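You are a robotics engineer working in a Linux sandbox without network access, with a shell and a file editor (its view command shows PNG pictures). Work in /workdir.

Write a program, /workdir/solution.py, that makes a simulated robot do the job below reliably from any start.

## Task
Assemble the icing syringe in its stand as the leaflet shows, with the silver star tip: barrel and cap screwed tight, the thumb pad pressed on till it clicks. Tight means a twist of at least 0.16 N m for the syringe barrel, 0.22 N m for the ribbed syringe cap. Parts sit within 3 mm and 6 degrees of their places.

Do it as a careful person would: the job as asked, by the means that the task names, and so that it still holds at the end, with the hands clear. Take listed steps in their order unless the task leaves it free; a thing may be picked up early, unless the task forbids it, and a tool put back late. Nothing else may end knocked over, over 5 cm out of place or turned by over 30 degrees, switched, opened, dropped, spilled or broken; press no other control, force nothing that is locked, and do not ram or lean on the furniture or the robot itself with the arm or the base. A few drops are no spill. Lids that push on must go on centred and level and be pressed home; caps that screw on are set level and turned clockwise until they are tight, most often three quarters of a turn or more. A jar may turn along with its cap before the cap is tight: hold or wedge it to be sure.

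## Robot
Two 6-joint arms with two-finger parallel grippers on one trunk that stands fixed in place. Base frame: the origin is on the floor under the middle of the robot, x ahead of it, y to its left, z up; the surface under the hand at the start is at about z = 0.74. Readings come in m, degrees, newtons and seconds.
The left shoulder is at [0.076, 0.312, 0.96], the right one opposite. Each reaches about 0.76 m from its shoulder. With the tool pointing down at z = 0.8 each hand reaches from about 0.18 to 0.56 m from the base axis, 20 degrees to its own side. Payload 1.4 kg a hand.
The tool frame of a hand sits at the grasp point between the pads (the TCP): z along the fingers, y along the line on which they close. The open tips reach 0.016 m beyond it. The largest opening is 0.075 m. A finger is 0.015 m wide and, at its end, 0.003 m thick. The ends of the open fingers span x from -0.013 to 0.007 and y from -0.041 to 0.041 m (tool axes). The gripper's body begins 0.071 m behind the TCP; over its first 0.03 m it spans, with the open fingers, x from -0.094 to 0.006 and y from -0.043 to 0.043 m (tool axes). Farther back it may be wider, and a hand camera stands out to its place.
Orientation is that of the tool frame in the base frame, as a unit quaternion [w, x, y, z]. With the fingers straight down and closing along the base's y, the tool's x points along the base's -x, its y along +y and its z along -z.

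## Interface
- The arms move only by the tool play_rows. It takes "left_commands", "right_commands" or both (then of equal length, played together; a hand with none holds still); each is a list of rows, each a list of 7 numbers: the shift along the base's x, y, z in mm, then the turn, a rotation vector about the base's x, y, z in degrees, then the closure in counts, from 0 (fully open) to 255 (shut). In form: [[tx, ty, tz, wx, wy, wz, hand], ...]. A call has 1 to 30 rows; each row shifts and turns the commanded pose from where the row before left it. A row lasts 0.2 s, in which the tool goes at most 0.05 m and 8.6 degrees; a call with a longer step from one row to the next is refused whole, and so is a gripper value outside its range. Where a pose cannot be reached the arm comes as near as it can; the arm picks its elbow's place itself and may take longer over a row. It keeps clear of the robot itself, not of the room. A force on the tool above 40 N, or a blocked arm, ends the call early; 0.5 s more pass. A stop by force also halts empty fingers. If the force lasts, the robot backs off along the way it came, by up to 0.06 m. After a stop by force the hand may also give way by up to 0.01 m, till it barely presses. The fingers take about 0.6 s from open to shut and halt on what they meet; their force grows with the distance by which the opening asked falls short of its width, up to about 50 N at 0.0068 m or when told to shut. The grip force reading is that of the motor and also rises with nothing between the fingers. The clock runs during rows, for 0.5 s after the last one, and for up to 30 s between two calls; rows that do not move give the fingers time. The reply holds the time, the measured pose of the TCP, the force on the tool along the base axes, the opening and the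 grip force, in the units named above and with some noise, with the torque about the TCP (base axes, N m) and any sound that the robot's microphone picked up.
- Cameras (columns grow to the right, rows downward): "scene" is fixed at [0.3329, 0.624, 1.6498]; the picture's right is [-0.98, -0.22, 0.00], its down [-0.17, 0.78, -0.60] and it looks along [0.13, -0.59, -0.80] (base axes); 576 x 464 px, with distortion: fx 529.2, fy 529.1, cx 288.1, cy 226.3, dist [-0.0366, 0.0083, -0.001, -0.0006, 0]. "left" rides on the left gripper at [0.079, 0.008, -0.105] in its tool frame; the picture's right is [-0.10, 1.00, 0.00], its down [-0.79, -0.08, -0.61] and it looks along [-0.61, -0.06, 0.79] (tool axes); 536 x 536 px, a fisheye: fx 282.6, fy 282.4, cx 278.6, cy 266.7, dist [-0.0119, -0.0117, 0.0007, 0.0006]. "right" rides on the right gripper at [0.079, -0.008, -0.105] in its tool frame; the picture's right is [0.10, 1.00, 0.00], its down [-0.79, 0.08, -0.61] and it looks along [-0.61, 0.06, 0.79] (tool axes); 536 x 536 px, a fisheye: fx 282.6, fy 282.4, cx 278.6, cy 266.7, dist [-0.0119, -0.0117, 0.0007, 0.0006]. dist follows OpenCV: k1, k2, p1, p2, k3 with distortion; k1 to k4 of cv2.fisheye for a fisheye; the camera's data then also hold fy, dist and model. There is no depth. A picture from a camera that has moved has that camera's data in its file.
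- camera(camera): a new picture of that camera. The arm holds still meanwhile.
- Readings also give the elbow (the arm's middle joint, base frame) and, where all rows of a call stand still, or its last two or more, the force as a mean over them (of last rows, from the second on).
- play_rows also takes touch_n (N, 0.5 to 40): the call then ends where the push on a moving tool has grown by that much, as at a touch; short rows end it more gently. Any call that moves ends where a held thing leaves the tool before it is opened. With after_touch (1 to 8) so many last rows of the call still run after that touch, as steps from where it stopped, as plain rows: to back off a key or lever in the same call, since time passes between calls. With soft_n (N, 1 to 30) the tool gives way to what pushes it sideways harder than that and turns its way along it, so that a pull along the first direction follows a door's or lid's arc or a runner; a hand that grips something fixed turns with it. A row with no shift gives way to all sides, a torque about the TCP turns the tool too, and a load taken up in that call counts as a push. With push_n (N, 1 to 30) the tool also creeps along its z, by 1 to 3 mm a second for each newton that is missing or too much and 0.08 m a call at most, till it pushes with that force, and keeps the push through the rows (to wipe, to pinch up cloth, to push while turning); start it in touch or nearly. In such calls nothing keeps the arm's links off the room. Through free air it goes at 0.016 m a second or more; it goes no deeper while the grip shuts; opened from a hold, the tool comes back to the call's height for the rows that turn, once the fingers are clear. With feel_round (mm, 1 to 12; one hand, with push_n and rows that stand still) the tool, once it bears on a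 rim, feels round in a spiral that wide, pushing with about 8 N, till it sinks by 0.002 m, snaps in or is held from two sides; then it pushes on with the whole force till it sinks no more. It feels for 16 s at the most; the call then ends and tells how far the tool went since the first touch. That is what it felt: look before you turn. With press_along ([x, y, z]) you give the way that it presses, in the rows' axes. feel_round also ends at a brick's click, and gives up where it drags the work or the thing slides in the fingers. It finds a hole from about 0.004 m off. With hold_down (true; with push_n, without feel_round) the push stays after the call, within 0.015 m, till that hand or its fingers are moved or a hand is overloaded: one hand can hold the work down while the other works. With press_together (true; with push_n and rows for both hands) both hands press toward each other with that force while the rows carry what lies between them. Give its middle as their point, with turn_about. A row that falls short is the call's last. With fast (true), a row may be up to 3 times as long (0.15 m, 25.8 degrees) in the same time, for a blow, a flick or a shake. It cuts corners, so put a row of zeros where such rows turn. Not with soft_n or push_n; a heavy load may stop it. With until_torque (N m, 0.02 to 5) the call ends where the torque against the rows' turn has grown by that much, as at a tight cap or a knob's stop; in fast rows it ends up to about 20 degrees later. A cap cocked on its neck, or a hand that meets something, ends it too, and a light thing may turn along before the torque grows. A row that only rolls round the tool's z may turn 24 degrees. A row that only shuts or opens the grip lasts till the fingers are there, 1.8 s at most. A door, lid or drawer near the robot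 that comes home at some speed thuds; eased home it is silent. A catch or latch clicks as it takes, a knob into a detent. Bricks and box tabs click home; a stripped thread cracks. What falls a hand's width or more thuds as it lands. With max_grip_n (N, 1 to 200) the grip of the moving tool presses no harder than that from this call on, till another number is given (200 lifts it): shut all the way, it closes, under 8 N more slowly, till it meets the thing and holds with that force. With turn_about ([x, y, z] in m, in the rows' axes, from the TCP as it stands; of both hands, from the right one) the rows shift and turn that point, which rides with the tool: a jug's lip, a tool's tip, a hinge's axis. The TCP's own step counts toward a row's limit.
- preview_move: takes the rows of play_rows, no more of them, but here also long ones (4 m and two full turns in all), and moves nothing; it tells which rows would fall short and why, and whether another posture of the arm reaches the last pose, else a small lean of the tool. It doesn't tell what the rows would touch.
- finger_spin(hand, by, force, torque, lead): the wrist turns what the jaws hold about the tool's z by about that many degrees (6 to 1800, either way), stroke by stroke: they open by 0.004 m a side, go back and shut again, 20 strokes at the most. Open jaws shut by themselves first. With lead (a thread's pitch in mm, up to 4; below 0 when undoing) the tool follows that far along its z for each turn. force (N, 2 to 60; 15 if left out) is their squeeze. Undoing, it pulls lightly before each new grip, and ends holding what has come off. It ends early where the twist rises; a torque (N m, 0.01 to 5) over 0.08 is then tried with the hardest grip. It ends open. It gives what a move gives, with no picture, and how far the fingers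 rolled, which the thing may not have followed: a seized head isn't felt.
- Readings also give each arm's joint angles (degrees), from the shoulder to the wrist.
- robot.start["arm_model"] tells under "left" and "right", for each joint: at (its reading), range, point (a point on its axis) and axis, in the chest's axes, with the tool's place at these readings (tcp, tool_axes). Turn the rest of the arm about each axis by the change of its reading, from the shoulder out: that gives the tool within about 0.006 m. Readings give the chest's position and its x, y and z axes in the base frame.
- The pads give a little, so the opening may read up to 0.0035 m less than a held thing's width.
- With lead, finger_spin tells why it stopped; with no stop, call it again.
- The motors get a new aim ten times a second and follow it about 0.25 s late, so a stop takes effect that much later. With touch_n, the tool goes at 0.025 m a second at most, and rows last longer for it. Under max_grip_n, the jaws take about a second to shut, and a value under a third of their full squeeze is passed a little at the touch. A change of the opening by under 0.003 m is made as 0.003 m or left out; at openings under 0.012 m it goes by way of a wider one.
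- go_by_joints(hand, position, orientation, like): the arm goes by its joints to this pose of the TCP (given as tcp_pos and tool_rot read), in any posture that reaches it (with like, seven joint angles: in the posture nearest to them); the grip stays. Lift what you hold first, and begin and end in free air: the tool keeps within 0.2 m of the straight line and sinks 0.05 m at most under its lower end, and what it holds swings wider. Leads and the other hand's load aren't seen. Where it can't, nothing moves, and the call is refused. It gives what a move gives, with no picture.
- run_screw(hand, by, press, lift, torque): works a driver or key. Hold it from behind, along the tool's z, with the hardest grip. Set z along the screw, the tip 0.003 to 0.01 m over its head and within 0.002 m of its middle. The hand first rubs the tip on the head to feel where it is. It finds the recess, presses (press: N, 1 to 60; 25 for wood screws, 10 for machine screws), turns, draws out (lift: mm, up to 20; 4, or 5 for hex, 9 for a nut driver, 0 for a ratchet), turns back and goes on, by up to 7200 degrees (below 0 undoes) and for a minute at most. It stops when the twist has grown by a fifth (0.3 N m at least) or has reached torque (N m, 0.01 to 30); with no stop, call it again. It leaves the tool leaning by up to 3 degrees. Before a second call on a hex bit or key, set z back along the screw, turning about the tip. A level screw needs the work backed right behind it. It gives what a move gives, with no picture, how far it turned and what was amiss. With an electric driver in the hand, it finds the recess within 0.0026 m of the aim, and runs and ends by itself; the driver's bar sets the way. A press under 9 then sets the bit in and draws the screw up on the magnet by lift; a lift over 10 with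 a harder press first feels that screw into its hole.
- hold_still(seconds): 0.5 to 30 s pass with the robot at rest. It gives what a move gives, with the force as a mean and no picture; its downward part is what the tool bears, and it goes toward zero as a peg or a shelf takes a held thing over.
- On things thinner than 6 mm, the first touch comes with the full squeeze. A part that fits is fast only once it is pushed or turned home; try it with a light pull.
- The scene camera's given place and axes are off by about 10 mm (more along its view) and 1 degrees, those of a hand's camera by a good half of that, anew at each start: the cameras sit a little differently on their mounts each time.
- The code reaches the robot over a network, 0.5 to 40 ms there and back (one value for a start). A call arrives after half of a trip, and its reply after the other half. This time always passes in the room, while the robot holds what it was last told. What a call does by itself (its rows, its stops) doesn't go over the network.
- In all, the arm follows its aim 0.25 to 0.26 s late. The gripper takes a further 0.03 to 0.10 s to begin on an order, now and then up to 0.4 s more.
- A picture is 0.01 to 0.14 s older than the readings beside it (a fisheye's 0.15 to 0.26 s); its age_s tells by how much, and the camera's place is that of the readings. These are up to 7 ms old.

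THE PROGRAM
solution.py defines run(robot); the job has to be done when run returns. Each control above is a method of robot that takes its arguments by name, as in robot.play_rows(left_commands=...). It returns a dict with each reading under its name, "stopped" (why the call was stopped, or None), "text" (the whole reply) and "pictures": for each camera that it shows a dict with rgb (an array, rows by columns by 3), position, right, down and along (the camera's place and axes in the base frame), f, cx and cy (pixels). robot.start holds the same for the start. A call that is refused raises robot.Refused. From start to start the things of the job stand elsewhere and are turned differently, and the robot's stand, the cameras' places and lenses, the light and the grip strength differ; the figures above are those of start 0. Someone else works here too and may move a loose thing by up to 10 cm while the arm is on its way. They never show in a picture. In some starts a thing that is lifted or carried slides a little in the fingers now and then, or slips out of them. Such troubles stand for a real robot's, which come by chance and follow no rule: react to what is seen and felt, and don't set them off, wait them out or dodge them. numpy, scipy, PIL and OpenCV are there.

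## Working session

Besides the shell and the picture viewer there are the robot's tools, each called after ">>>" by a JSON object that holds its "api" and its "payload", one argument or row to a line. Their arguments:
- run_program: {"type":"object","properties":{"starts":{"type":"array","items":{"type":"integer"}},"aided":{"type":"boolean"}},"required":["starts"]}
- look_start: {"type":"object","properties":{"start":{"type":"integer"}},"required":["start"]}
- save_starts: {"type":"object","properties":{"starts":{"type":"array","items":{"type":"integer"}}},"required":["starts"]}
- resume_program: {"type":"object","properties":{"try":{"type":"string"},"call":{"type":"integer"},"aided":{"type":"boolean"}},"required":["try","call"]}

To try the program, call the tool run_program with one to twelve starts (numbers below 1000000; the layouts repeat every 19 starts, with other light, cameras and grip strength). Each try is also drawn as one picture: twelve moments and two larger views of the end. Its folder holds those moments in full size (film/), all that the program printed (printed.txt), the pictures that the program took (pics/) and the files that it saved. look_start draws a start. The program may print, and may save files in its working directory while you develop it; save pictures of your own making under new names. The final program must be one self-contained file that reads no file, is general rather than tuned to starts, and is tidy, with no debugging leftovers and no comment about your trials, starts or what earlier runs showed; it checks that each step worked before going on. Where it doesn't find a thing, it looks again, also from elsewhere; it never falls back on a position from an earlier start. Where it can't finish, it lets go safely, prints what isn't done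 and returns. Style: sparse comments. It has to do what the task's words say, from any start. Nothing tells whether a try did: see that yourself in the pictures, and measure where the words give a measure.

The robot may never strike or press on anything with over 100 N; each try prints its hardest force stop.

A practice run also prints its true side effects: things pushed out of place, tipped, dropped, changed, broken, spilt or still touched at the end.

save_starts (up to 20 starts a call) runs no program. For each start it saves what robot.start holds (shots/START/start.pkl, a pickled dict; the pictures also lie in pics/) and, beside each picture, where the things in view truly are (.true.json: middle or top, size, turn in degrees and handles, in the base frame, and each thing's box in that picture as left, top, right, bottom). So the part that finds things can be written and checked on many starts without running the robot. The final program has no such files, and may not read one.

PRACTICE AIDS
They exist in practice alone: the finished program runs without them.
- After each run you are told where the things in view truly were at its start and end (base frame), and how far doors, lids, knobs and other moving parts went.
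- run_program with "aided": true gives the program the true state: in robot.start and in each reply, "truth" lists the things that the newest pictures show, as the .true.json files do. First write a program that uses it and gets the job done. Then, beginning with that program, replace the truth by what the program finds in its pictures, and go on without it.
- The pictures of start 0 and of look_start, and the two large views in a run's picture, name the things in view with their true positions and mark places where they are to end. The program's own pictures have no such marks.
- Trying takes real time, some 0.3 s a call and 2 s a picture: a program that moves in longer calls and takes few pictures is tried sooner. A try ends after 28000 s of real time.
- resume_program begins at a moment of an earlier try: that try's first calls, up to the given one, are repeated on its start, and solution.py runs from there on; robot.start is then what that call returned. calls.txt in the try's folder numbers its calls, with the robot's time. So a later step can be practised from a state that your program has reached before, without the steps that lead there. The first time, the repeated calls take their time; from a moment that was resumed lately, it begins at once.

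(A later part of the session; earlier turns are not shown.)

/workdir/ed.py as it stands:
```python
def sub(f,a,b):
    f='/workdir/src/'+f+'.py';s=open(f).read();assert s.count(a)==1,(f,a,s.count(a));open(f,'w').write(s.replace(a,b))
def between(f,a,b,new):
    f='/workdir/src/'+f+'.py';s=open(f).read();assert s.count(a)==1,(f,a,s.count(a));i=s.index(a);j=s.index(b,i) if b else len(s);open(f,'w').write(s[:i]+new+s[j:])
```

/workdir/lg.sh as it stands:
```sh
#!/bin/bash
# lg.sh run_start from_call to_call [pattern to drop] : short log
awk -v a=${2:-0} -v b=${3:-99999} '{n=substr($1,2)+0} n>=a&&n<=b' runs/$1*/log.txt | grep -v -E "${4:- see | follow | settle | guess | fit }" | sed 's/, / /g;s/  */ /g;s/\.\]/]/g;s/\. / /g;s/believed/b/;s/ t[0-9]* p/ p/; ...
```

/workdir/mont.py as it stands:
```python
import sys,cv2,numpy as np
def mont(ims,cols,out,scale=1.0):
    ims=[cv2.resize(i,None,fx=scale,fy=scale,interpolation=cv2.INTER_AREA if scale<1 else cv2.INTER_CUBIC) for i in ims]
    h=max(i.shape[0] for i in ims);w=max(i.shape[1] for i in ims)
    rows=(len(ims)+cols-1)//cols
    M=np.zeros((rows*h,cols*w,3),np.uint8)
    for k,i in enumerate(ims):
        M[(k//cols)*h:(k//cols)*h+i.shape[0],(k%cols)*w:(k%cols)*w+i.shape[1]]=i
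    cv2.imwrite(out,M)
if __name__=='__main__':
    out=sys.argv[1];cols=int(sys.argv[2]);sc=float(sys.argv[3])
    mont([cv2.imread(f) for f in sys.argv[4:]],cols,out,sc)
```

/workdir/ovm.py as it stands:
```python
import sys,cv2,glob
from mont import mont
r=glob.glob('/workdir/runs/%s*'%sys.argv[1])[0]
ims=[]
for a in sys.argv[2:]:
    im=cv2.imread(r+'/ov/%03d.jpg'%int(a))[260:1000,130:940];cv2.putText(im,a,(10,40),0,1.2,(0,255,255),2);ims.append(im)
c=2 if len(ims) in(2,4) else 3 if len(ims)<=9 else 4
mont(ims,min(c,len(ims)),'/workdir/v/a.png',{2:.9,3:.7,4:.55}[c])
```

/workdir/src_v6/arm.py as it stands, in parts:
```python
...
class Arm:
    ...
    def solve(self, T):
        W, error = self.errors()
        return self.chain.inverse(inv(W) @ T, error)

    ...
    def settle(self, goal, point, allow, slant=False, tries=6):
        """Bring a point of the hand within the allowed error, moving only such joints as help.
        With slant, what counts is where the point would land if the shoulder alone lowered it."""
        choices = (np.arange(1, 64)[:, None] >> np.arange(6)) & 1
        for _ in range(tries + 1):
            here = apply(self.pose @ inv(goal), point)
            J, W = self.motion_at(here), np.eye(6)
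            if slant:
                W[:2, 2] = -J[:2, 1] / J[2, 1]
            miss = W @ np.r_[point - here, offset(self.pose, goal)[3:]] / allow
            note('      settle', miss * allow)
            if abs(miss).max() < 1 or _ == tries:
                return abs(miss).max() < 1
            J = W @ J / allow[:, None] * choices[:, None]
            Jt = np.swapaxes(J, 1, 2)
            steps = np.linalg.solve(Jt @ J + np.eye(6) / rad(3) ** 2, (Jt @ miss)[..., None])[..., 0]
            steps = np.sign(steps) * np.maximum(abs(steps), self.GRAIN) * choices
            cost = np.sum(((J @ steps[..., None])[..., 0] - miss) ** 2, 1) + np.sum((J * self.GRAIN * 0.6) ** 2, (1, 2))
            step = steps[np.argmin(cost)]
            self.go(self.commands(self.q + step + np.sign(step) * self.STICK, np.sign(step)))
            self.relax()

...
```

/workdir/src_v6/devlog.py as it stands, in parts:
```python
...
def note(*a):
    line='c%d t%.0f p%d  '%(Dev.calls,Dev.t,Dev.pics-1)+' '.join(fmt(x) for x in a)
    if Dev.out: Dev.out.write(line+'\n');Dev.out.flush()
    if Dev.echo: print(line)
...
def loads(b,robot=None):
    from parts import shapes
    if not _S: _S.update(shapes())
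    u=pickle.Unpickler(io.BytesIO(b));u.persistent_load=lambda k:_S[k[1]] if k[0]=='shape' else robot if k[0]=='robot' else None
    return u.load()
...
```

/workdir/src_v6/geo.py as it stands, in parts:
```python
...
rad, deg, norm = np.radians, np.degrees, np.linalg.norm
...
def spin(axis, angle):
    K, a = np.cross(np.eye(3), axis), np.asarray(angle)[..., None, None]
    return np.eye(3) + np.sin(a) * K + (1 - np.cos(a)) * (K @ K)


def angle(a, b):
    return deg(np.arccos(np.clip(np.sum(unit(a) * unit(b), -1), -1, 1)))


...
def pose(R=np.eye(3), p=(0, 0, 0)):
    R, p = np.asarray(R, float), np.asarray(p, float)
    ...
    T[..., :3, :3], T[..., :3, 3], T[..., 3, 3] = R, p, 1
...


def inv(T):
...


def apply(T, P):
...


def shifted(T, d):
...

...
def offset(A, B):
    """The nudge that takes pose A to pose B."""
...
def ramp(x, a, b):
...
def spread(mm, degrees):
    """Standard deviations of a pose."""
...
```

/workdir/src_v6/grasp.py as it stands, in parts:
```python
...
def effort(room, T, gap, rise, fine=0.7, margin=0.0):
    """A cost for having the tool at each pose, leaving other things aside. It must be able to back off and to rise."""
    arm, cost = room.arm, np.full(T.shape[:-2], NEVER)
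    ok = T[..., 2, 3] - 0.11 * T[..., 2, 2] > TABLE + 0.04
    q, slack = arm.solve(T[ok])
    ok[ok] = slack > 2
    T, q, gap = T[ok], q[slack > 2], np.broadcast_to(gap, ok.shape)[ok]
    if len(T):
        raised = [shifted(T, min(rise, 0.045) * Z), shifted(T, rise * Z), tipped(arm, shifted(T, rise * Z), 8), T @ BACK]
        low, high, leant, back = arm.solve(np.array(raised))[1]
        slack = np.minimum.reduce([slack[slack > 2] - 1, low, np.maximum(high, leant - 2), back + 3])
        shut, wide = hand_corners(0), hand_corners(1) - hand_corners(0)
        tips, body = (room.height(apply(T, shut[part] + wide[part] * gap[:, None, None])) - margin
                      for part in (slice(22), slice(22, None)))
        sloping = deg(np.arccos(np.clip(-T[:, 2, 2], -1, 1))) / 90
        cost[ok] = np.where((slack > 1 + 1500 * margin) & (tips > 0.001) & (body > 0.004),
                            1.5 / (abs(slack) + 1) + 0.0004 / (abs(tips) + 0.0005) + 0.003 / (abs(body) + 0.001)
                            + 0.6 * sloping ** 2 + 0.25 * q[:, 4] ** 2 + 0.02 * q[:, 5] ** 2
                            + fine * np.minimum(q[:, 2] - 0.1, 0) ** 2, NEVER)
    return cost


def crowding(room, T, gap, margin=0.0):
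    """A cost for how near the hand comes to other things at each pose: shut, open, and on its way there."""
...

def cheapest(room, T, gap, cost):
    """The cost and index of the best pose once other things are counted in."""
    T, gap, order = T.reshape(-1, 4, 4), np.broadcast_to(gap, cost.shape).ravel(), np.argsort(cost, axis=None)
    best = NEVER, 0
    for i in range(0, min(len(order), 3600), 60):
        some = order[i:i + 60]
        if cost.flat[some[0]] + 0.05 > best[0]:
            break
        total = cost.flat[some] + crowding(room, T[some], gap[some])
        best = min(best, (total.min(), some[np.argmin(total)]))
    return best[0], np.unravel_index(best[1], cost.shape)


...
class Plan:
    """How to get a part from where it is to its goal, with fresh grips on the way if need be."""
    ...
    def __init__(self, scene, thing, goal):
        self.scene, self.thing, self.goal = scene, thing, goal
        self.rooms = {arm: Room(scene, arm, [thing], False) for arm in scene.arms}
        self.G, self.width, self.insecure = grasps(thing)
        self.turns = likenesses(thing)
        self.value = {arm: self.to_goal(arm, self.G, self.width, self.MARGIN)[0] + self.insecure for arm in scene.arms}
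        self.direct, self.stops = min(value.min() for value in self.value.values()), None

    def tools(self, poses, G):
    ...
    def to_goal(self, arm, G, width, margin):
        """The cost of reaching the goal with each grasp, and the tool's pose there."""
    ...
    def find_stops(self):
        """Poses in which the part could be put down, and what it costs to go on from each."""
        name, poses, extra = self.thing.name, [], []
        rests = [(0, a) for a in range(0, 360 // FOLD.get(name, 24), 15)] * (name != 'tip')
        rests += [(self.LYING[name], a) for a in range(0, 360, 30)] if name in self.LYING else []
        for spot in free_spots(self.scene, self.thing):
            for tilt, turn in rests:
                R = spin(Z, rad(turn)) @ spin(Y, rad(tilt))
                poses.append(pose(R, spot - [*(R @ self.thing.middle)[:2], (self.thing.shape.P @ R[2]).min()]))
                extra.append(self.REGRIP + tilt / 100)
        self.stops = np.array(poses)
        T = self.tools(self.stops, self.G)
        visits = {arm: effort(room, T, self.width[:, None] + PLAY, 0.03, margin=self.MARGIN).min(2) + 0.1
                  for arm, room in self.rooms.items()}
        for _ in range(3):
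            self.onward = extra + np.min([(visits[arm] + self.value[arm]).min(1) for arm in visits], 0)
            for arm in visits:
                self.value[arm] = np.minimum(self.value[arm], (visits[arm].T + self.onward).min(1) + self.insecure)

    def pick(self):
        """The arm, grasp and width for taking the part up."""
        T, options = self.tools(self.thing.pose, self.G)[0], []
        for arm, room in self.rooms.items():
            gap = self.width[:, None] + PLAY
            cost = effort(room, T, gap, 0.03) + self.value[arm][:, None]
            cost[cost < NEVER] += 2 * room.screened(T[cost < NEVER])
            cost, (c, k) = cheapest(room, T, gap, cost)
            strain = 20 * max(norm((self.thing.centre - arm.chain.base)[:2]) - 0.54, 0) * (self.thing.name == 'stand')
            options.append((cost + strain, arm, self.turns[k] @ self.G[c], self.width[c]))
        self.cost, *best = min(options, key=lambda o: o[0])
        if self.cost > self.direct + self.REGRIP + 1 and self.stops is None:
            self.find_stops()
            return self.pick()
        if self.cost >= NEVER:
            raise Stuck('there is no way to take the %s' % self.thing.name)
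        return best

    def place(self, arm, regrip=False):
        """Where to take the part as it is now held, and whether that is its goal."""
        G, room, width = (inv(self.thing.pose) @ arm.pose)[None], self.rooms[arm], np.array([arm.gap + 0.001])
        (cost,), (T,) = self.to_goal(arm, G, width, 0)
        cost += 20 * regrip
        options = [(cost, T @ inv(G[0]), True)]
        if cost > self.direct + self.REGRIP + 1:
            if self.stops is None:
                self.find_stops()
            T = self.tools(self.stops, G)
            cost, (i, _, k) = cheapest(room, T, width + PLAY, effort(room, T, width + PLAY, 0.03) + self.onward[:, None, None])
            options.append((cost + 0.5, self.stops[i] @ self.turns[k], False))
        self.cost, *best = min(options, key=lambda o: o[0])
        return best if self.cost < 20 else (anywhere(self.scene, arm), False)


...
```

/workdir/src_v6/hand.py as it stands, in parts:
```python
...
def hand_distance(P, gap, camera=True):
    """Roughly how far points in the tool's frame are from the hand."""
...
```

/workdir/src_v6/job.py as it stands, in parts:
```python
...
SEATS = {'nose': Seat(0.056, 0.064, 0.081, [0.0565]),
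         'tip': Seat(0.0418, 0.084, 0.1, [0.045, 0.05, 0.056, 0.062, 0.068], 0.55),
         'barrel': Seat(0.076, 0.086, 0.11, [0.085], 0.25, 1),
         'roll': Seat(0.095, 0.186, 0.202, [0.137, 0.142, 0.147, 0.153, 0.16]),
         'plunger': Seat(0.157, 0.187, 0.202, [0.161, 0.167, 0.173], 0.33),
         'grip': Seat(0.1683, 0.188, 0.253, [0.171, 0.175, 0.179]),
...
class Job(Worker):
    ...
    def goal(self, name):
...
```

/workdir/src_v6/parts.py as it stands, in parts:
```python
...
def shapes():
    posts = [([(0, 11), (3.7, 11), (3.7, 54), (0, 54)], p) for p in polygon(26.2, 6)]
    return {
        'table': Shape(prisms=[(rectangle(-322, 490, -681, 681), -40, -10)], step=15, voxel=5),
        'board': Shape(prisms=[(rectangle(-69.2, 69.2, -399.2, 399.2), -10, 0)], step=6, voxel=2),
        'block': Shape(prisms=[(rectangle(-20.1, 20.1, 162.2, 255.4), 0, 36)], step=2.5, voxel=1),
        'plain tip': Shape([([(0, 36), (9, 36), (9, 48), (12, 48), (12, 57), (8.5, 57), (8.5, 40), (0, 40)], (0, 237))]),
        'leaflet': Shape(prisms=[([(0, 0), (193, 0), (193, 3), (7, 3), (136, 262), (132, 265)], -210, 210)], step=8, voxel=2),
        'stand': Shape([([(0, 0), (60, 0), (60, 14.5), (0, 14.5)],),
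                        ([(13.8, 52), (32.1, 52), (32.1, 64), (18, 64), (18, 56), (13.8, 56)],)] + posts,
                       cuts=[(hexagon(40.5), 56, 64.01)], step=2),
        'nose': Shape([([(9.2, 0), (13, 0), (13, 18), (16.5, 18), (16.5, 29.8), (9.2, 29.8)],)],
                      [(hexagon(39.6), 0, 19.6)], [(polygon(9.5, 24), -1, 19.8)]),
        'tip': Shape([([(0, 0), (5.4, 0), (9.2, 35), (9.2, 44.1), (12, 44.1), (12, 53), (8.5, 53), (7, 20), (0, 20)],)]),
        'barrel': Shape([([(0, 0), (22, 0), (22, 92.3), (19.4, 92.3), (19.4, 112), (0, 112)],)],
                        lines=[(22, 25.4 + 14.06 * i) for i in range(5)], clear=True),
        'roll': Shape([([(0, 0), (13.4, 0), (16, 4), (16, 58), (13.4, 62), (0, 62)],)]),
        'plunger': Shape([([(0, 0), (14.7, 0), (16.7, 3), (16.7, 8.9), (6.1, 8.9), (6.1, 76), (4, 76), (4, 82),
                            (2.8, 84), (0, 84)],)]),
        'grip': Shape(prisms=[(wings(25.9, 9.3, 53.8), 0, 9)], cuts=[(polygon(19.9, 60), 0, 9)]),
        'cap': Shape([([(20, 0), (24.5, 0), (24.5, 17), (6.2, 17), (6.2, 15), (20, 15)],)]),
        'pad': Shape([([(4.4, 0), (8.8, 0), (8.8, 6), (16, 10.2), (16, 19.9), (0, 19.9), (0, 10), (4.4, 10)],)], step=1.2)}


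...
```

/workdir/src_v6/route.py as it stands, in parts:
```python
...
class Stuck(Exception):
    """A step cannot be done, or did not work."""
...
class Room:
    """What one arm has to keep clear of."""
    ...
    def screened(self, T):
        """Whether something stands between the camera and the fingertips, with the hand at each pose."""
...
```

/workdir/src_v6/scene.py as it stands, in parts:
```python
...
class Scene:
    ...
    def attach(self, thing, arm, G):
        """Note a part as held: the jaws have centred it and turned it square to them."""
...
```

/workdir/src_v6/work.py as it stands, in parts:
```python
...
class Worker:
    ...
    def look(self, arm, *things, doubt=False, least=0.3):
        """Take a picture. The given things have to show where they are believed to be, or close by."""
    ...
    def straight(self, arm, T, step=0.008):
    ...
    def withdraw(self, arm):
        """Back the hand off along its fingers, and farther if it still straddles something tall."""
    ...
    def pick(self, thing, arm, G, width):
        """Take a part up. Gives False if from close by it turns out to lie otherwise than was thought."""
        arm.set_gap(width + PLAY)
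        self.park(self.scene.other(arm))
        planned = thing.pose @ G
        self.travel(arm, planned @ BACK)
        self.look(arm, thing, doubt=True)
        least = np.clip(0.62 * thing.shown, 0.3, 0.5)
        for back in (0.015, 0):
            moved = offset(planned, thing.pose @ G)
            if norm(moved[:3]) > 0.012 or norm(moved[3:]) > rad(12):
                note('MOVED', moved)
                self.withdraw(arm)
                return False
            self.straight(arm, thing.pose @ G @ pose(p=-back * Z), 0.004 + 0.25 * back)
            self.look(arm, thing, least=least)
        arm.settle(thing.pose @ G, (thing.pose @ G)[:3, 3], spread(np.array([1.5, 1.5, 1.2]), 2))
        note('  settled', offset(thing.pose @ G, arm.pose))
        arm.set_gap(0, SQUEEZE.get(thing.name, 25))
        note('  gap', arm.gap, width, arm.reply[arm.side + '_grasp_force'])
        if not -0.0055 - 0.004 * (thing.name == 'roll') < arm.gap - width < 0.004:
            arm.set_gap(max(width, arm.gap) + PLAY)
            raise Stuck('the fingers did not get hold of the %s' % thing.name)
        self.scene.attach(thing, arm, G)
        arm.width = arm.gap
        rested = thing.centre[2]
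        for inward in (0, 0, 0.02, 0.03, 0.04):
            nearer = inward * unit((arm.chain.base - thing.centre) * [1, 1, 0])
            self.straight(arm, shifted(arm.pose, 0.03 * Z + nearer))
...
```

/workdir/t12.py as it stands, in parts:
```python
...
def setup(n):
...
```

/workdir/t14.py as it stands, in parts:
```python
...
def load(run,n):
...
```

```bash
cd /workdir && cat t12.py t14.py | head -70; grep -n "pick\|STUCK\|TEXT\|checkpoint" runs/048_start31/log.txt | cut -c1-170 | head -20; grep -n "pick tip" -A12 runs/047_start12/log.txt | cut -c1-200 | head -40
```

```text
"offline planner test"
from t10 import *
from job import *
def setup(n):
    r=Fake(n);S=Scene.__new__(Scene);S.belief=Belief();S.arms=[Arm(r,s,S.belief) for s in('left','right')]
    S.things={k:Thing(k,s,S.belief) for k,s in SH.items()}
    for k,T in pickle.load(open(f'/tmp/found{n}.pkl','rb')).items(): S[k].put(T,spread(0,0))
    J=Job.__new__(Job);J.scene=S;J.stand=S['stand']
    return J,S
if __name__=='__main__':
  for n in map(int,sys.argv[1:]):
    J,S=setup(n);out='%2d'%n;t0=time.time()
    for k in ['stand',*SEATS]:
        t=S[k]
        try: goal=J.goal(k)
        except Stuck as e: out+=' GOAL!!!';continue
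        if k=='stand': out+=' (%.2f %.2f)'%tuple(goal.poses[0,0,:2,3])
        out+=' |'+k[:3]
        try:
            P=Plan(S,t,goal)
            for i in range(4):
                arm,G,w=P.pick();T=t.pose@G;arm.q=arm.solve(T)[0];arm.gap=w-.001
                out+=' %s%.1f b%.0f l%.0f'%(arm.side[0].upper(),P.cost,angle(G[:3,2],-Z),angle(T[:3,2],-Z))
                arm.held=t;dest,final=P.place(arm);arm.held=None
                t.put(dest,spread(0,0));out+='>%.0f%s'%(angle((dest@G)[:3,2],-Z),'^' if (dest@G)[2,0]>.2 else '')
                if final:
                    h=(dest@pose(p=t.middle))[2,3]-t.middle[2]-goal.poses[0,0,2,3]
                    if h>.001: out+='+%.0f'%(h*1000)
                    break
        except Stuck: out+=' STUCK!!!'
        t.put(goal.poses[0,0],spread(0,0)) if k=='stand' else t.put(S['stand'].pose@pose(p=[0,0,SEATS[k].seat]),spread(0,0),S['stand'])
    print(out,'%.0fs'%(time.time()-t0),flush=True)
"slip recovery offline: t14.py run n:name ..."
import sys,os
os.environ['OMP_NUM_THREADS']=os.environ['OPENBLAS_NUM_THREADS']='1'
sys.path[:0]=['/workdir/src']
from devlog import *
from job import *
import devlog
rng=np.random.default_rng(1)
def load(run,n):
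    b,side,pic,truth=pickle.load(open(sorted(__import__('glob').glob('/workdir/runs/%s*'%run))[0]+'/st/%03d.pkl'%n,'rb'));pic['rgb']=cv2.imdecode(pic['rgb'],1)
    job=loads(b);arm=job.scene.arms[side=='right']
    class R:
        def camera(s,camera): return {'pictures':{camera:pic}}
    arm.robot=R();return job,arm
if __name__=='__main__':
  for a in sys.argv[2:]:
    n,name=a.split(':');n=int(n)
    job,arm=load(sys.argv[1],n);t=job.scene[name];v=job.look(arm,t);ref=inv(arm.pose)@t.pose;out='%s %.2f '%(a,v.sightings[name].score);t0=time.time()
    for k in range(10):
        job,arm=load(sys.argv[1],n);t=job.scene[name];sc=(.3,.6,1)[k%3]
        if t.parent is arm: d=pose(spin(Y,rad(rng.uniform(-20,20)*sc)),rng.uniform(-1,1,3)*[.008,0,.014]*sc);t.base=d@t.base
        else: t.base=nudged(t.base,rng.uniform(-1,1,6)*[.014,.014,0,0,0,.3]*sc)
        try: v=job.look(arm,t)
        except Stuck: out+=' LOST';continue
        T=inv(arm.pose)@t.pose;e=norm(apply(T,[[0,0,0],[0,0,t.height]])-apply(ref,[[0,0,0],[0,0,t.height]]),axis=1).max()
        out+=' %.1f'%(e*1000)+('(%.2f)'%v.sightings[name].score if e>.002 else '')
    print(out,'%.0fs'%(time.time()-t0),flush=True)
7:c0 t0 p1  === checkpoint nose
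72:c22 t50 p11  pick stand right 0.7099 beta 24 [-0.0012  0.0003  0.0567]
130:c54 t96 p18  pick nose left 2.475 beta 48 [-0.0064  0.0037  0.0254]
267:c86 t149 p26  === checkpoint tip
268:c86 t149 p26  pick tip left 6.762 beta 108 [-0.0119  0.0032  0.048 ]
284:c95 t172 p29     TEXT go_by_joints stopped (left hand): the force on the tool passed its limit at 40 N (the readings are from after the stop); the commanded pose is n
293:c108 t183 p29  STUCK the fingers did not get hold of the tip
338:c136 t243 p38  STUCK there is no way to take the tip
382:c166 t308 p48  STUCK there is no way to take the tip
426:c196 t376 p58  STUCK there is no way to take the tip
467:c224 t436 p67  pick tip left 8.053 beta 120 [-0.0113  0.      0.0396]
353:c102 t182 p29  pick tip left 6.41 beta 120 [-0.0113  0.      0.0425]
354-c105 t195 p29        follow l 28 miss [0.08, -0.05, -0.06, 0.18, 0.17, -0.02] way [1, 1, -1, 1, 1, 1] F [0.2, 0.0, 0.1] bend 61
355-c106 t195 p29        fit 0 0.5612
356-c106 t195 p30     see l tab0.58/74 boa0.85/62 blo0.56/63 lea0.48/224 tip0.71/160
357-c106 t195 p30     watch tip 0.9421 160.4
358-c107 t197 p30        follow l 4 miss [0.04, -0.11, 0.08, -0.12, -0.13, -0.23] way [1, 1, -1, -1, -1, -1] F [0.5, 1.1, -0.9] bend 56
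359-c108 t197 p30        fit 0 0.5097
360-c108 t197 p31     see l tab0.48/56 boa0.80/16 blo0.70/40 lea0.47/214 tip0.63/128
361-c108 t197 p31     watch tip 0.8347 128
362-c109 t200 p31        follow l 5 miss [0.02, -0.2, 0.29, -0.07, 0.01, 0.02] way [1, 1, -1, 1, 0, 0] F [-0.9, 0.6, -0.5] bend 52
363-c110 t200 p31        fit 0 0.4508
364-c110 t200 p32     see l tab0.61/64 blo0.63/30 lea0.26/188 tip0.45/52
365-c110 t200 p32        guess tip 0.4528 0.3576 49 [0.1 -0.0 0.0 | -0.1 -0.5 -0.1]
--
408:c123 t224 p36  pick tip left 3.085 beta 84 [-0.0099  0.      0.0501]
409-c125 t229 p36        follow l 11 miss [-0.06, 0.02, -0.24, -0.03, -0.05, -0.05] way [-1, 1, -1, 1, 1, 1] F [-0.9, 0.9, -0.2] bend 110
410-c126 t229 p36        fit 0 0.5022
411-c126 t229 p37     see l tab0.92/35 boa0.41/106 sta0.93/33 tip0.38/167 bar0.58/54 rol0.75/69
412-c126 t229 p37        guess tip 0.3767 0.4151 168.2 [0.4 -0.1 -1.1 | -0.6 -0.2 -0.6]
413-c126 t229 p37        guess tip 0.3767 0.462 167.2 [-0.5 -0.2 -0.8 | -1.6 -1.1 -0.0]
414-c126 t229 p37        guess tip 0.3767 0.3769 166.4 [-0.1 0.3 -0.4 | -0.1 -0.0 0.2]
415-c126 t229 p37        guess tip 0.3767 0.3427 164.3 [0.3 0.9 -0.3 | 0.2 0.3 1.1]
416-c126 t229 p37        guess tip 0.3767 0.4131 159.7 [0.4 0.8 -1.5 | -1.1 -0.7 -0.1]
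417-c126 t229 p37        guess tip 0.3767 0.2998 166.8 [0.0 -0.0 0.0 | 0.0 0.0 0.0]
418-c126 t229 p37     watch tip 0.5023 167.8
419-c127 t232 p37        follow l 4 miss [0.02, -0.01, -0.15, 0.16, 0.04, 0.15] way [0, 1, 1, -1, 1, -1] F [0.3, -0.8, -0.5] bend 112
420-c128 t232 p37        fit 0 0.5294
```

```bash
cd /workdir && N=40 W=170 ./lg.sh 048_start31 268 293 "guess|fit " ; python ovm.py 048_start31 27 28 29 29
```

```text
(no output)
```

View /workdir/v/a.png

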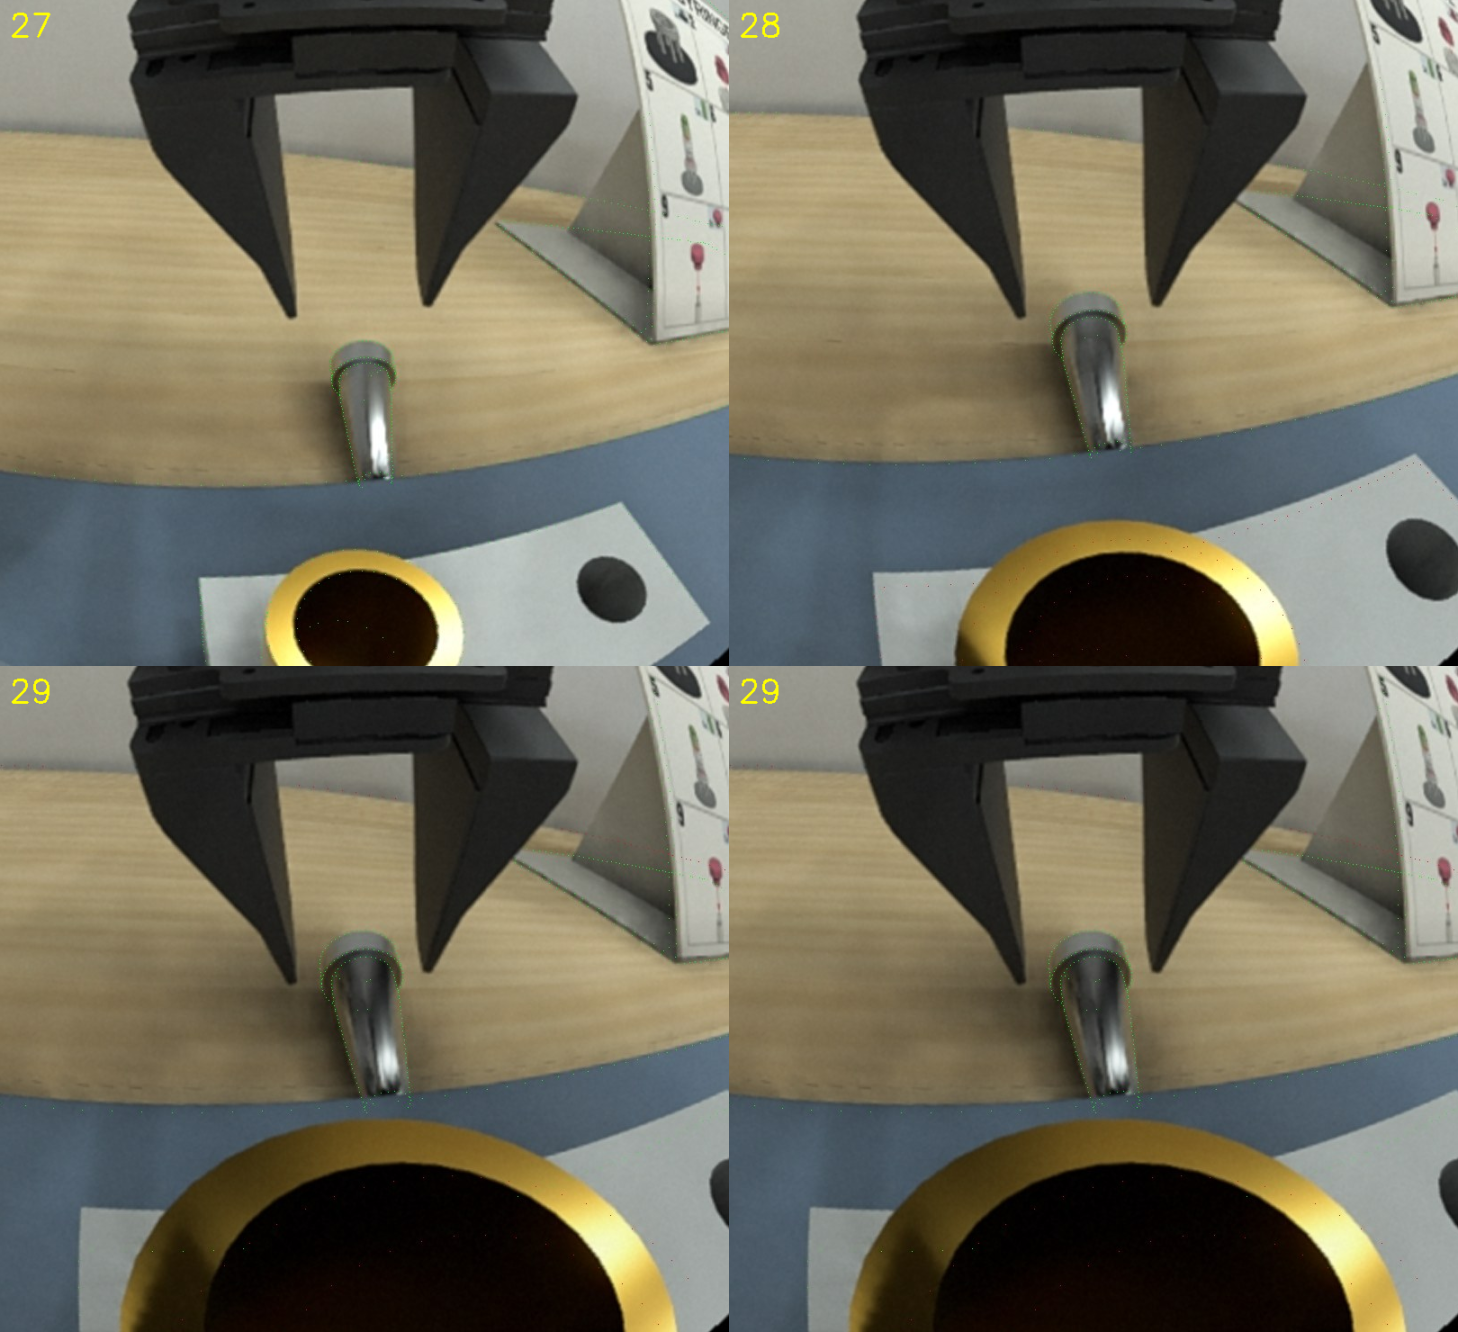

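```bash
cd /workdir && cat lg.sh; sed -n 268,293p runs/048_start31/log.txt | grep -v "guess\|fit " | cut -c1-170; grep -h "settle " runs/04[78]_start*/log.txt | wc -l
```

```text
#!/bin/bash
# lg.sh run_start from_call to_call [pattern to drop] : short log
awk -v a=${2:-0} -v b=${3:-99999} '{n=substr($1,2)+0} n>=a&&n<=b' runs/$1*/log.txt | grep -v -E "${4:- see | follow | settle | guess | fit }" | sed 's/, / /g;s/  */ /g;s/\.\]/]/g;s/\. / /g;s/believed/b/;s/ t[0-9]* p/ p/;s/ yaw -*[0-9]*//' | grep -v "None stops so far" | cut -c1-${W:-150} | head -${N:-60}
c86 t149 p26  pick tip left 6.762 beta 108 [-0.0119  0.0032  0.048 ]
c89 t164 p26        follow l 36 miss [0.02, 0.1, -0.81, 0.54, 0.2, 0.12] way [1, 1, -1, 1, 1, 1] F [0.4, 0.0, 0.0] bend 36
c90 t164 p27     see l tab0.58/63 boa0.94/107 blo0.73/79 lea0.34/267 tip0.62/151 plu0.44/49
c90 t164 p27     watch tip 0.83 151.6
c91 t166 p27        follow l 5 miss [0.1, 0.72, -2.12, 1.42, -0.11, -0.09] way [-1, 1, -1, 1, 0, -1] F [2.1, -1.7, -1.0] bend 23
c92 t166 p28     see l tab0.50/54 boa0.88/94 blo0.21/48 lea0.30/245 tip0.71/159 plu0.56/29
c92 t166 p28     watch tip 0.9495 159.7
c93 t169 p28        follow l 5 miss [0.08, -0.03, -1.41, 0.66, -0.13, -0.09] way [-1, 1, -1, 1, 1, 1] F [-7.7, 1.6, 0.5] bend 16
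c94 t169 p29     see l tab0.27/53 boa0.44/84 blo0.31/38 lea0.36/260 tip0.64/167 plu0.42/25
c94 t169 p29     watch tip 0.8596 167
c94 t169 p29        settle [-0.9 -0.4 -1.6 | 0.2 -0.3 0.9]
c95 t172 p29     TEXT go_by_joints stopped (left hand): the force on the tool passed its limit at 40 N (the readings are from after the stop); the commanded pose is now t
c96 t172 p29        settle [1.0 -0.8 -1.3 | 0.3 -1.2 0.1]
c98 t174 p29        settle [-5.0 1.0 -8.3 | 0.8 0.4 0.1]
c100 t175 p29        settle [3.9 -1.4 8.0 | -0.6 -1.5 -0.1]
c102 t177 p29        settle [-6.7 0.5 -18.0 | 0.0 1.1 -0.1]
c104 t178 p29        settle [-2.3 0.1 -6.5 | -0.1 0.4 -0.1]
c106 t180 p29        settle [0.1 -0.8 3.9 | -0.0 -0.4 -0.7]
c106 t180 p29    settled [-0.1 0.8 -3.9 | 0.0 0.4 0.7]
c107 t182 p29    gap 0 0.024 30
c108 t183 p29  STUCK the fingers did not get hold of the tip
1048
```

```bash
cd /workdir && cat > x.py <<'EOF'
from ed import *
sub('grasp','''                            + fine * np.minimum(q[:, 2] - 0.1, 0) ** 2, NEVER)''','''                            + fine * np.minimum(q[:, 2] - 0.1, 0) ** 2 + 15 * np.minimum(q[:, 2] + 0.55, 0) ** 2, NEVER)''')
sub('grasp','(slack > 1 + 1500 * margin)','(slack > 1 + 1500 * max(margin, 0))')
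sub('grasp','def cheapest(room, T, gap, cost):','def cheapest(room, T, gap, cost, margin=0.0):')
sub('grasp','crowding(room, T[some], gap[some])','crowding(room, T[some], gap[some], margin)')
sub('grasp','''        self.value = {arm: self.to_goal(arm, self.G, self.width, self.MARGIN)[0] + self.insecure for arm in scene.arms}
''','''        batches = np.array_split(np.arange(len(self.G)), len(self.G) // 150 + 1)
        self.value = {arm: np.concatenate([self.to_goal(arm, self.G[i], self.width[i], self.MARGIN)[0] for i in batches])
                      + self.insecure for arm in scene.arms}
''')
sub('grasp','''        T = self.tools(self.stops, self.G)
        visits = {arm: effort(room, T, self.width[:, None] + PLAY, 0.03, margin=self.MARGIN).min(2) + 0.1
                  for arm, room in self.rooms.items()}
''','''        visits = {arm: np.array([effort(room, self.tools(stop, self.G)[0], self.width[:, None] + PLAY, 0.03, margin=self.MARGIN).min(1)
                                 for stop in poses]) + 0.1 for arm, room in self.rooms.items()}
''')
between('grasp','    def pick(self):','    def place(self','''    def approach(self, arm, skew=0, margin=0.0):
        """An arm's best way to take the part, and its cost. A lying part may be taken askew: the jaws turn it square."""
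        thing, room, gap = self.thing, self.rooms[arm], self.width[:, None] + PLAY
        T = self.tools(thing.pose, self.G)[0] @ pose(p=0.007 * Z)
        T = pose(spin(Z, rad(skew)) @ T[..., :3, :3], T[..., :3, 3]) @ pose(p=-0.007 * Z)
        cost = effort(room, T, gap, 0.03, margin=margin) + self.value[arm][:, None] + 0.04 * abs(skew)
        good = cost < NEVER
        cost[good] += 2 * room.screened(T[good])
        if skew:
            skin = apply(inv(T[good]) @ thing.pose, thing.shape.skin[:200])
            cost[good] += NEVER * (hand_distance(skin, gap[np.nonzero(good)[0]]).min(-1) < 0.002)
        cost, (c, k) = cheapest(room, T, gap, cost, margin)
        strain = 20 * max(norm((thing.centre - arm.chain.base)[:2]) - 0.54, 0) * (thing.name == 'stand')
        return cost + strain, arm, inv(thing.pose) @ T[c, k], self.width[c]

    def pick(self):
        """The arm, grasp and width for taking the part up."""
        options = [self.approach(arm) for arm in self.rooms]
        for margin, enough in ((0, self.direct + self.REGRIP + 1), (-0.002, NEVER)):
            if min(option[0] for option in options) >= enough:
                if self.stops is None:
                    self.find_stops()
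                skews = (0, -8, 8, -16, 16) if abs(self.thing.pose[2, 2]) < 0.7 else (0,)
                options = [self.approach(arm, skew, margin) for arm in self.rooms for skew in skews]
        self.cost, *best = min(options, key=lambda o: o[0])
        if self.cost >= NEVER:
            raise Stuck('there is no way to take the %s' % self.thing.name)
        return best

''')
between('work','        for back in (0.015, 0):\n            moved','        note(\'  settled','''        for back in (0.015, 0):
            if thing.name not in FOLD:
                G = max(pose(spin(Z, rad(np.arange(-20, 21)))) @ G, key=lambda G: np.sum((thing.pose @ G * planned)[:3, :3]))
            T = thing.pose @ G
            moved, cramped = offset(planned, T), crowding(Room(self.scene, arm, [thing]), T[None], width + PLAY, -0.003)
            if norm(moved[:3]) > 0.012 or norm(moved[3:]) > rad(12) or cramped >= NEVER or arm.solve(T)[1] < 1:
                note('MOVED', moved, cramped, arm.solve(T)[1])
                self.withdraw(arm)
                return False
            self.straight(arm, T @ pose(p=-back * Z), 0.004 + 0.25 * back)
            self.look(arm, thing, least=least)
        arm.settle(thing.pose @ G, (thing.pose @ G)[:3, 3], spread(np.array([1.5, 1.5, 1.2]), 2))
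''')
sub('arm','''        choices = (np.arange(1, 64)[:, None] >> np.arange(6)) & 1
''','''        choices = (np.arange(1, 64)[:, None] >> np.arange(6)) & 1
        allow = allow * (1 + 2 * ramp(deg(self.q[2]), -20, -45))
''')
EOF
python x.py && cat ed.py | head -20 && grep -n "def ramp" -A3 src/geo.py && python t31.py 048_start31 tip && python t31.py 048_start31 tip 38 && python t31.py 048_start26 grip
```

```text
def sub(f,a,b):
    f='/workdir/src/'+f+'.py';s=open(f).read();assert s.count(a)==1,(f,a,s.count(a));open(f,'w').write(s.replace(a,b))
def between(f,a,b,new):
    f='/workdir/src/'+f+'.py';s=open(f).read();assert s.count(a)==1,(f,a,s.count(a));i=s.index(a);j=s.index(b,i) if b else len(s);open(f,'w').write(s[:i]+new+s[j:])
85:def ramp(x, a, b):
86-    return np.float32(np.clip((x - a) / (b - a), 0, 1))
87-
88-
[0.6208923  0.10019225 0.74829692] 80.88701004237748 121 MB
direct 1.0168290277875394 280 {'left': np.int64(107), 'right': np.int64(120)} 121 MB 2.0712685585021973
7.258230566815124 left 110.7902026789342 bend 32.009136218635284
121 MB 3.2921841144561768
left 7 1
[0.62085785 0.09652759 0.74830833] 80.58534902171252 123 MB
direct 1.017478650025669 280 {'left': np.int64(116), 'right': np.int64(120)} 124 MB 1.7844970226287842
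7.0945592414288 left 110.5955468402426 bend 32.843668367480916
124 MB 2.9281649589538574
left 7 1
[ 0.48645006 -0.19730495  0.75367321] 0.8370306865636449 121 MB
direct 1.1409505794840435 1042 {'left': np.int64(452), 'right': np.int64(451)} 223 MB 6.559410333633423
1.617676331435586 right 12.000000000000018 bend 75.31415593732645
223 MB 7.253576278686523
```

```bash
cd /workdir && cat > t32.py <<'EOF'
from t14 import *
run,name=sys.argv[1:3]
job=loads(pickle.load(open('runs/%s/ck_%s.pkl'%(run,name),'rb'))[0]) if len(sys.argv)<4 else load(run,int(sys.argv[3]))[0]
S=job.scene;t=S[name];p=Plan(S,t,job.goal(name));p.find_stops();print(t.pose[:3,2])
for arm in S.arms[:1]:
  for m in (0,-.002):
    for s in (-24,-16,-8,0,8,16,24):
        c,_,G,w=p.approach(arm,s,m);T=t.pose@G;print(m,s,'%.2f'%c,'lean %.0f bend %.0f'%(angle(T[:3,2],-Z),deg(arm.solve(T)[0][2])+76),w,np.round((T@arm.mount)[:3,3],3))
EOF
python t32.py 048_start31 tip
```

```text
[ 0.9789656  -0.12861387  0.15838193]
0 -24 99.00 lean 99 bend 79 0.024 [0.558 0.166 0.649]
0 -16 99.00 lean 99 bend 81 0.024 [0.549 0.153 0.649]
0 -8 99.00 lean 99 bend 80 0.024 [0.543 0.139 0.649]
0 0 8.87 lean 30 bend 23 0.024 [0.518 0.15  0.824]
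0 8 7.71 lean 30 bend 29 0.024 [0.512 0.132 0.824]
0 16 7.26 lean 30 bend 32 0.024 [0.509 0.113 0.824]
0 24 7.30 lean 30 bend 34 0.024 [0.508 0.094 0.824]
-0.002 -24 7.39 lean 39 bend 52 0.024 [0.522 0.182 0.797]
-0.002 -16 7.30 lean 41 bend 50 0.024 [0.519 0.181 0.794]
-0.002 -8 99.00 lean 99 bend 80 0.024 [0.543 0.139 0.649]
-0.002 0 7.61 lean 30 bend 29 0.024 [0.513 0.15  0.823]
-0.002 8 7.04 lean 30 bend 33 0.024 [0.507 0.133 0.823]
-0.002 16 6.79 lean 30 bend 34 0.024 [0.506 0.114 0.823]
-0.002 24 6.89 lean 30 bend 36 0.024 [0.505 0.095 0.823]
```

```bash
cd /workdir && ls /tmp/found*.pkl | wc -l && cat > t33.py <<'EOF'
"planner on shuffled layouts: t33.py seed0 seed1"
import os
os.environ['OMP_NUM_THREADS']=os.environ['OPENBLAS_NUM_THREADS']='1'
from t12 import *
ALL=[pickle.load(open(f'/tmp/found{n}.pkl','rb')) for n in range(19)]
def shuffle(S,n,rng):
    b=S['board'].pose[:3,3];placed=[apply(S[k].pose,S[k].shape.skin) for k in('leaflet','block','plain tip')]
    for k in ['stand',*SEATS]:
        t=S[k]
        for _ in range(500):
            m=rng.integers(19);T=ALL[m][k];c=apply(T,t.middle);a=rng.uniform(0,6.28)
            d=rng.uniform(0,.1 if rng.random()<.3 else .03)*np.array([np.cos(a),np.sin(a),0])+(b-ALL[m]['board'][:3,3])
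            T=pose(p=c+d)@pose(spin(Z,rng.uniform(0,6.28)))@pose(p=-c)@T
            tilt=angle(T[:3,2],Z);R=T[:3,:3]
            if 1.5<tilt<30 or 60<tilt<75: continue
            P=apply(T,t.shape.skin);low=P[P[:,2]<P[:,2].min()+.011]
            on=(abs(low-b)[:,:2]<S['board'].shape.box[1,:2]).all(1)
            if 0<on.mean()<1: continue
            T=shifted(T,((BOARD if on.all() else TABLE)-P[:,2].min())*Z);P=apply(T,t.shape.skin)
            if cKDTree(np.concatenate(placed)[:,:2]).query(P[:,:2])[0].min()<.008: continue
            t.put(T,spread(0,0));placed.append(P);break
if __name__=='__main__':
  for seed in range(int(sys.argv[1]),int(sys.argv[2])):
    rng=np.random.default_rng(seed);n=seed%19
    J,S=setup(n);shuffle(S,n,rng);out='%2d'%seed;t0=time.time()
    for k in ['stand',*SEATS]:
        t=S[k];c=t.centre;tl=angle(t.pose[:3,2],Z)
        try: goal=J.goal(k)
        except Stuck as e: out+=' GOAL!!!';continue
        o=' |'+k[:3];bad=False
        try:
            P=Plan(S,t,goal)
            for i in range(5):
                arm,G,w=P.pick();T=t.pose@G;arm.q=arm.solve(T)[0];arm.gap=w-.001;bend=deg(arm.q[2])+76
                o+=' %s%.1f bend%.0f'%(arm.side[0].upper(),P.cost,bend);bad|=bend<35 or i>1
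                S.attach(t,arm,G);dest,final=P.place(arm);arm.held=None
                t.put(dest,spread(0,0))
                if final: break
        except Stuck: o+=' STUCK!!!';bad=True
        if bad: out+=o+' at %.2f %.2f tilt %.0f'%(*c[:2],tl)
        t.put(goal.poses[0,0],spread(0,0)) if k=='stand' else t.put(S['stand'].pose@pose(p=[0,0,SEATS[k].seat]),spread(0,0),S['stand'])
    print(out,'%.0fs'%(time.time()-t0),flush=True)
EOF
(timeout 560 python t33.py 0 14 > /tmp/a.txt 2>&1 &) ; timeout 560 python t33.py 14 28 > /tmp/b.txt 2>&1; sleep 5; cat /tmp/a.txt /tmp/b.txt | cut -c1-200
```

```text
19
 0 33s
 1 27s
 2 31s
 3 |bar L6.4 bend44 L2.4 bend86 R0.4 bend102 at 0.69 0.45 tilt 90 27s
 4 31s
 5 |cap R2.8 bend32 at 0.58 -0.35 tilt 2 34s
 6 |bar L4.7 bend37 L2.4 bend85 R0.4 bend103 at 0.61 0.42 tilt 90 |cap R2.9 bend32 at 0.57 -0.40 tilt 2 35s
 7 33s
 8 28s
 9 30s
10 |gri R4.7 bend24 at 0.59 -0.28 tilt 0 32s
11 |bar L4.8 bend40 L2.4 bend106 R0.4 bend102 at 0.62 0.45 tilt 90 31s
12 32s
14 27s
15 |gri R3.7 bend29 at 0.52 -0.14 tilt 0 |cap R2.7 bend33 at 0.58 -0.26 tilt 2 25s
16 26s
17 32s
18 |nos L3.4 bend34 at 0.57 0.04 tilt 1 27s
19 |bar L5.2 bend41 L2.5 bend86 R0.4 bend102 at 0.56 0.47 tilt 82 36s
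20 |sta L5.4 bend32 at 0.68 0.04 tilt 1 31s
21 24s
22 |bar L5.1 bend69 L2.4 bend86 R0.4 bend102 at 0.50 0.46 tilt 98 28s
23 28s
24 |nos L3.4 bend31 at 0.56 0.14 tilt 1 |bar L4.5 bend46 L2.4 bend88 R0.4 bend102 at 0.54 0.44 tilt 90 |cap R2.8 bend32 at 0.58 -0.35 tilt 2 38s
25 |cap R2.9 bend32 at 0.57 -0.40 tilt 2 32s
26 31s
27 |bar L4.1 bend41 L2.2 bend76 L0.6 bend93 at 0.55 0.51 tilt 90 27s
```

```bash
cd /workdir; (nohup sh -c 'for i in $(seq 1 150); do free -m | sed -n 2p; ps -eo rss,cmd --sort=-rss | sed -n 2p | cut -c1-60; sleep 10; done' > /tmp/mem.txt 2>&1 &)
```

```text
(no output)
```

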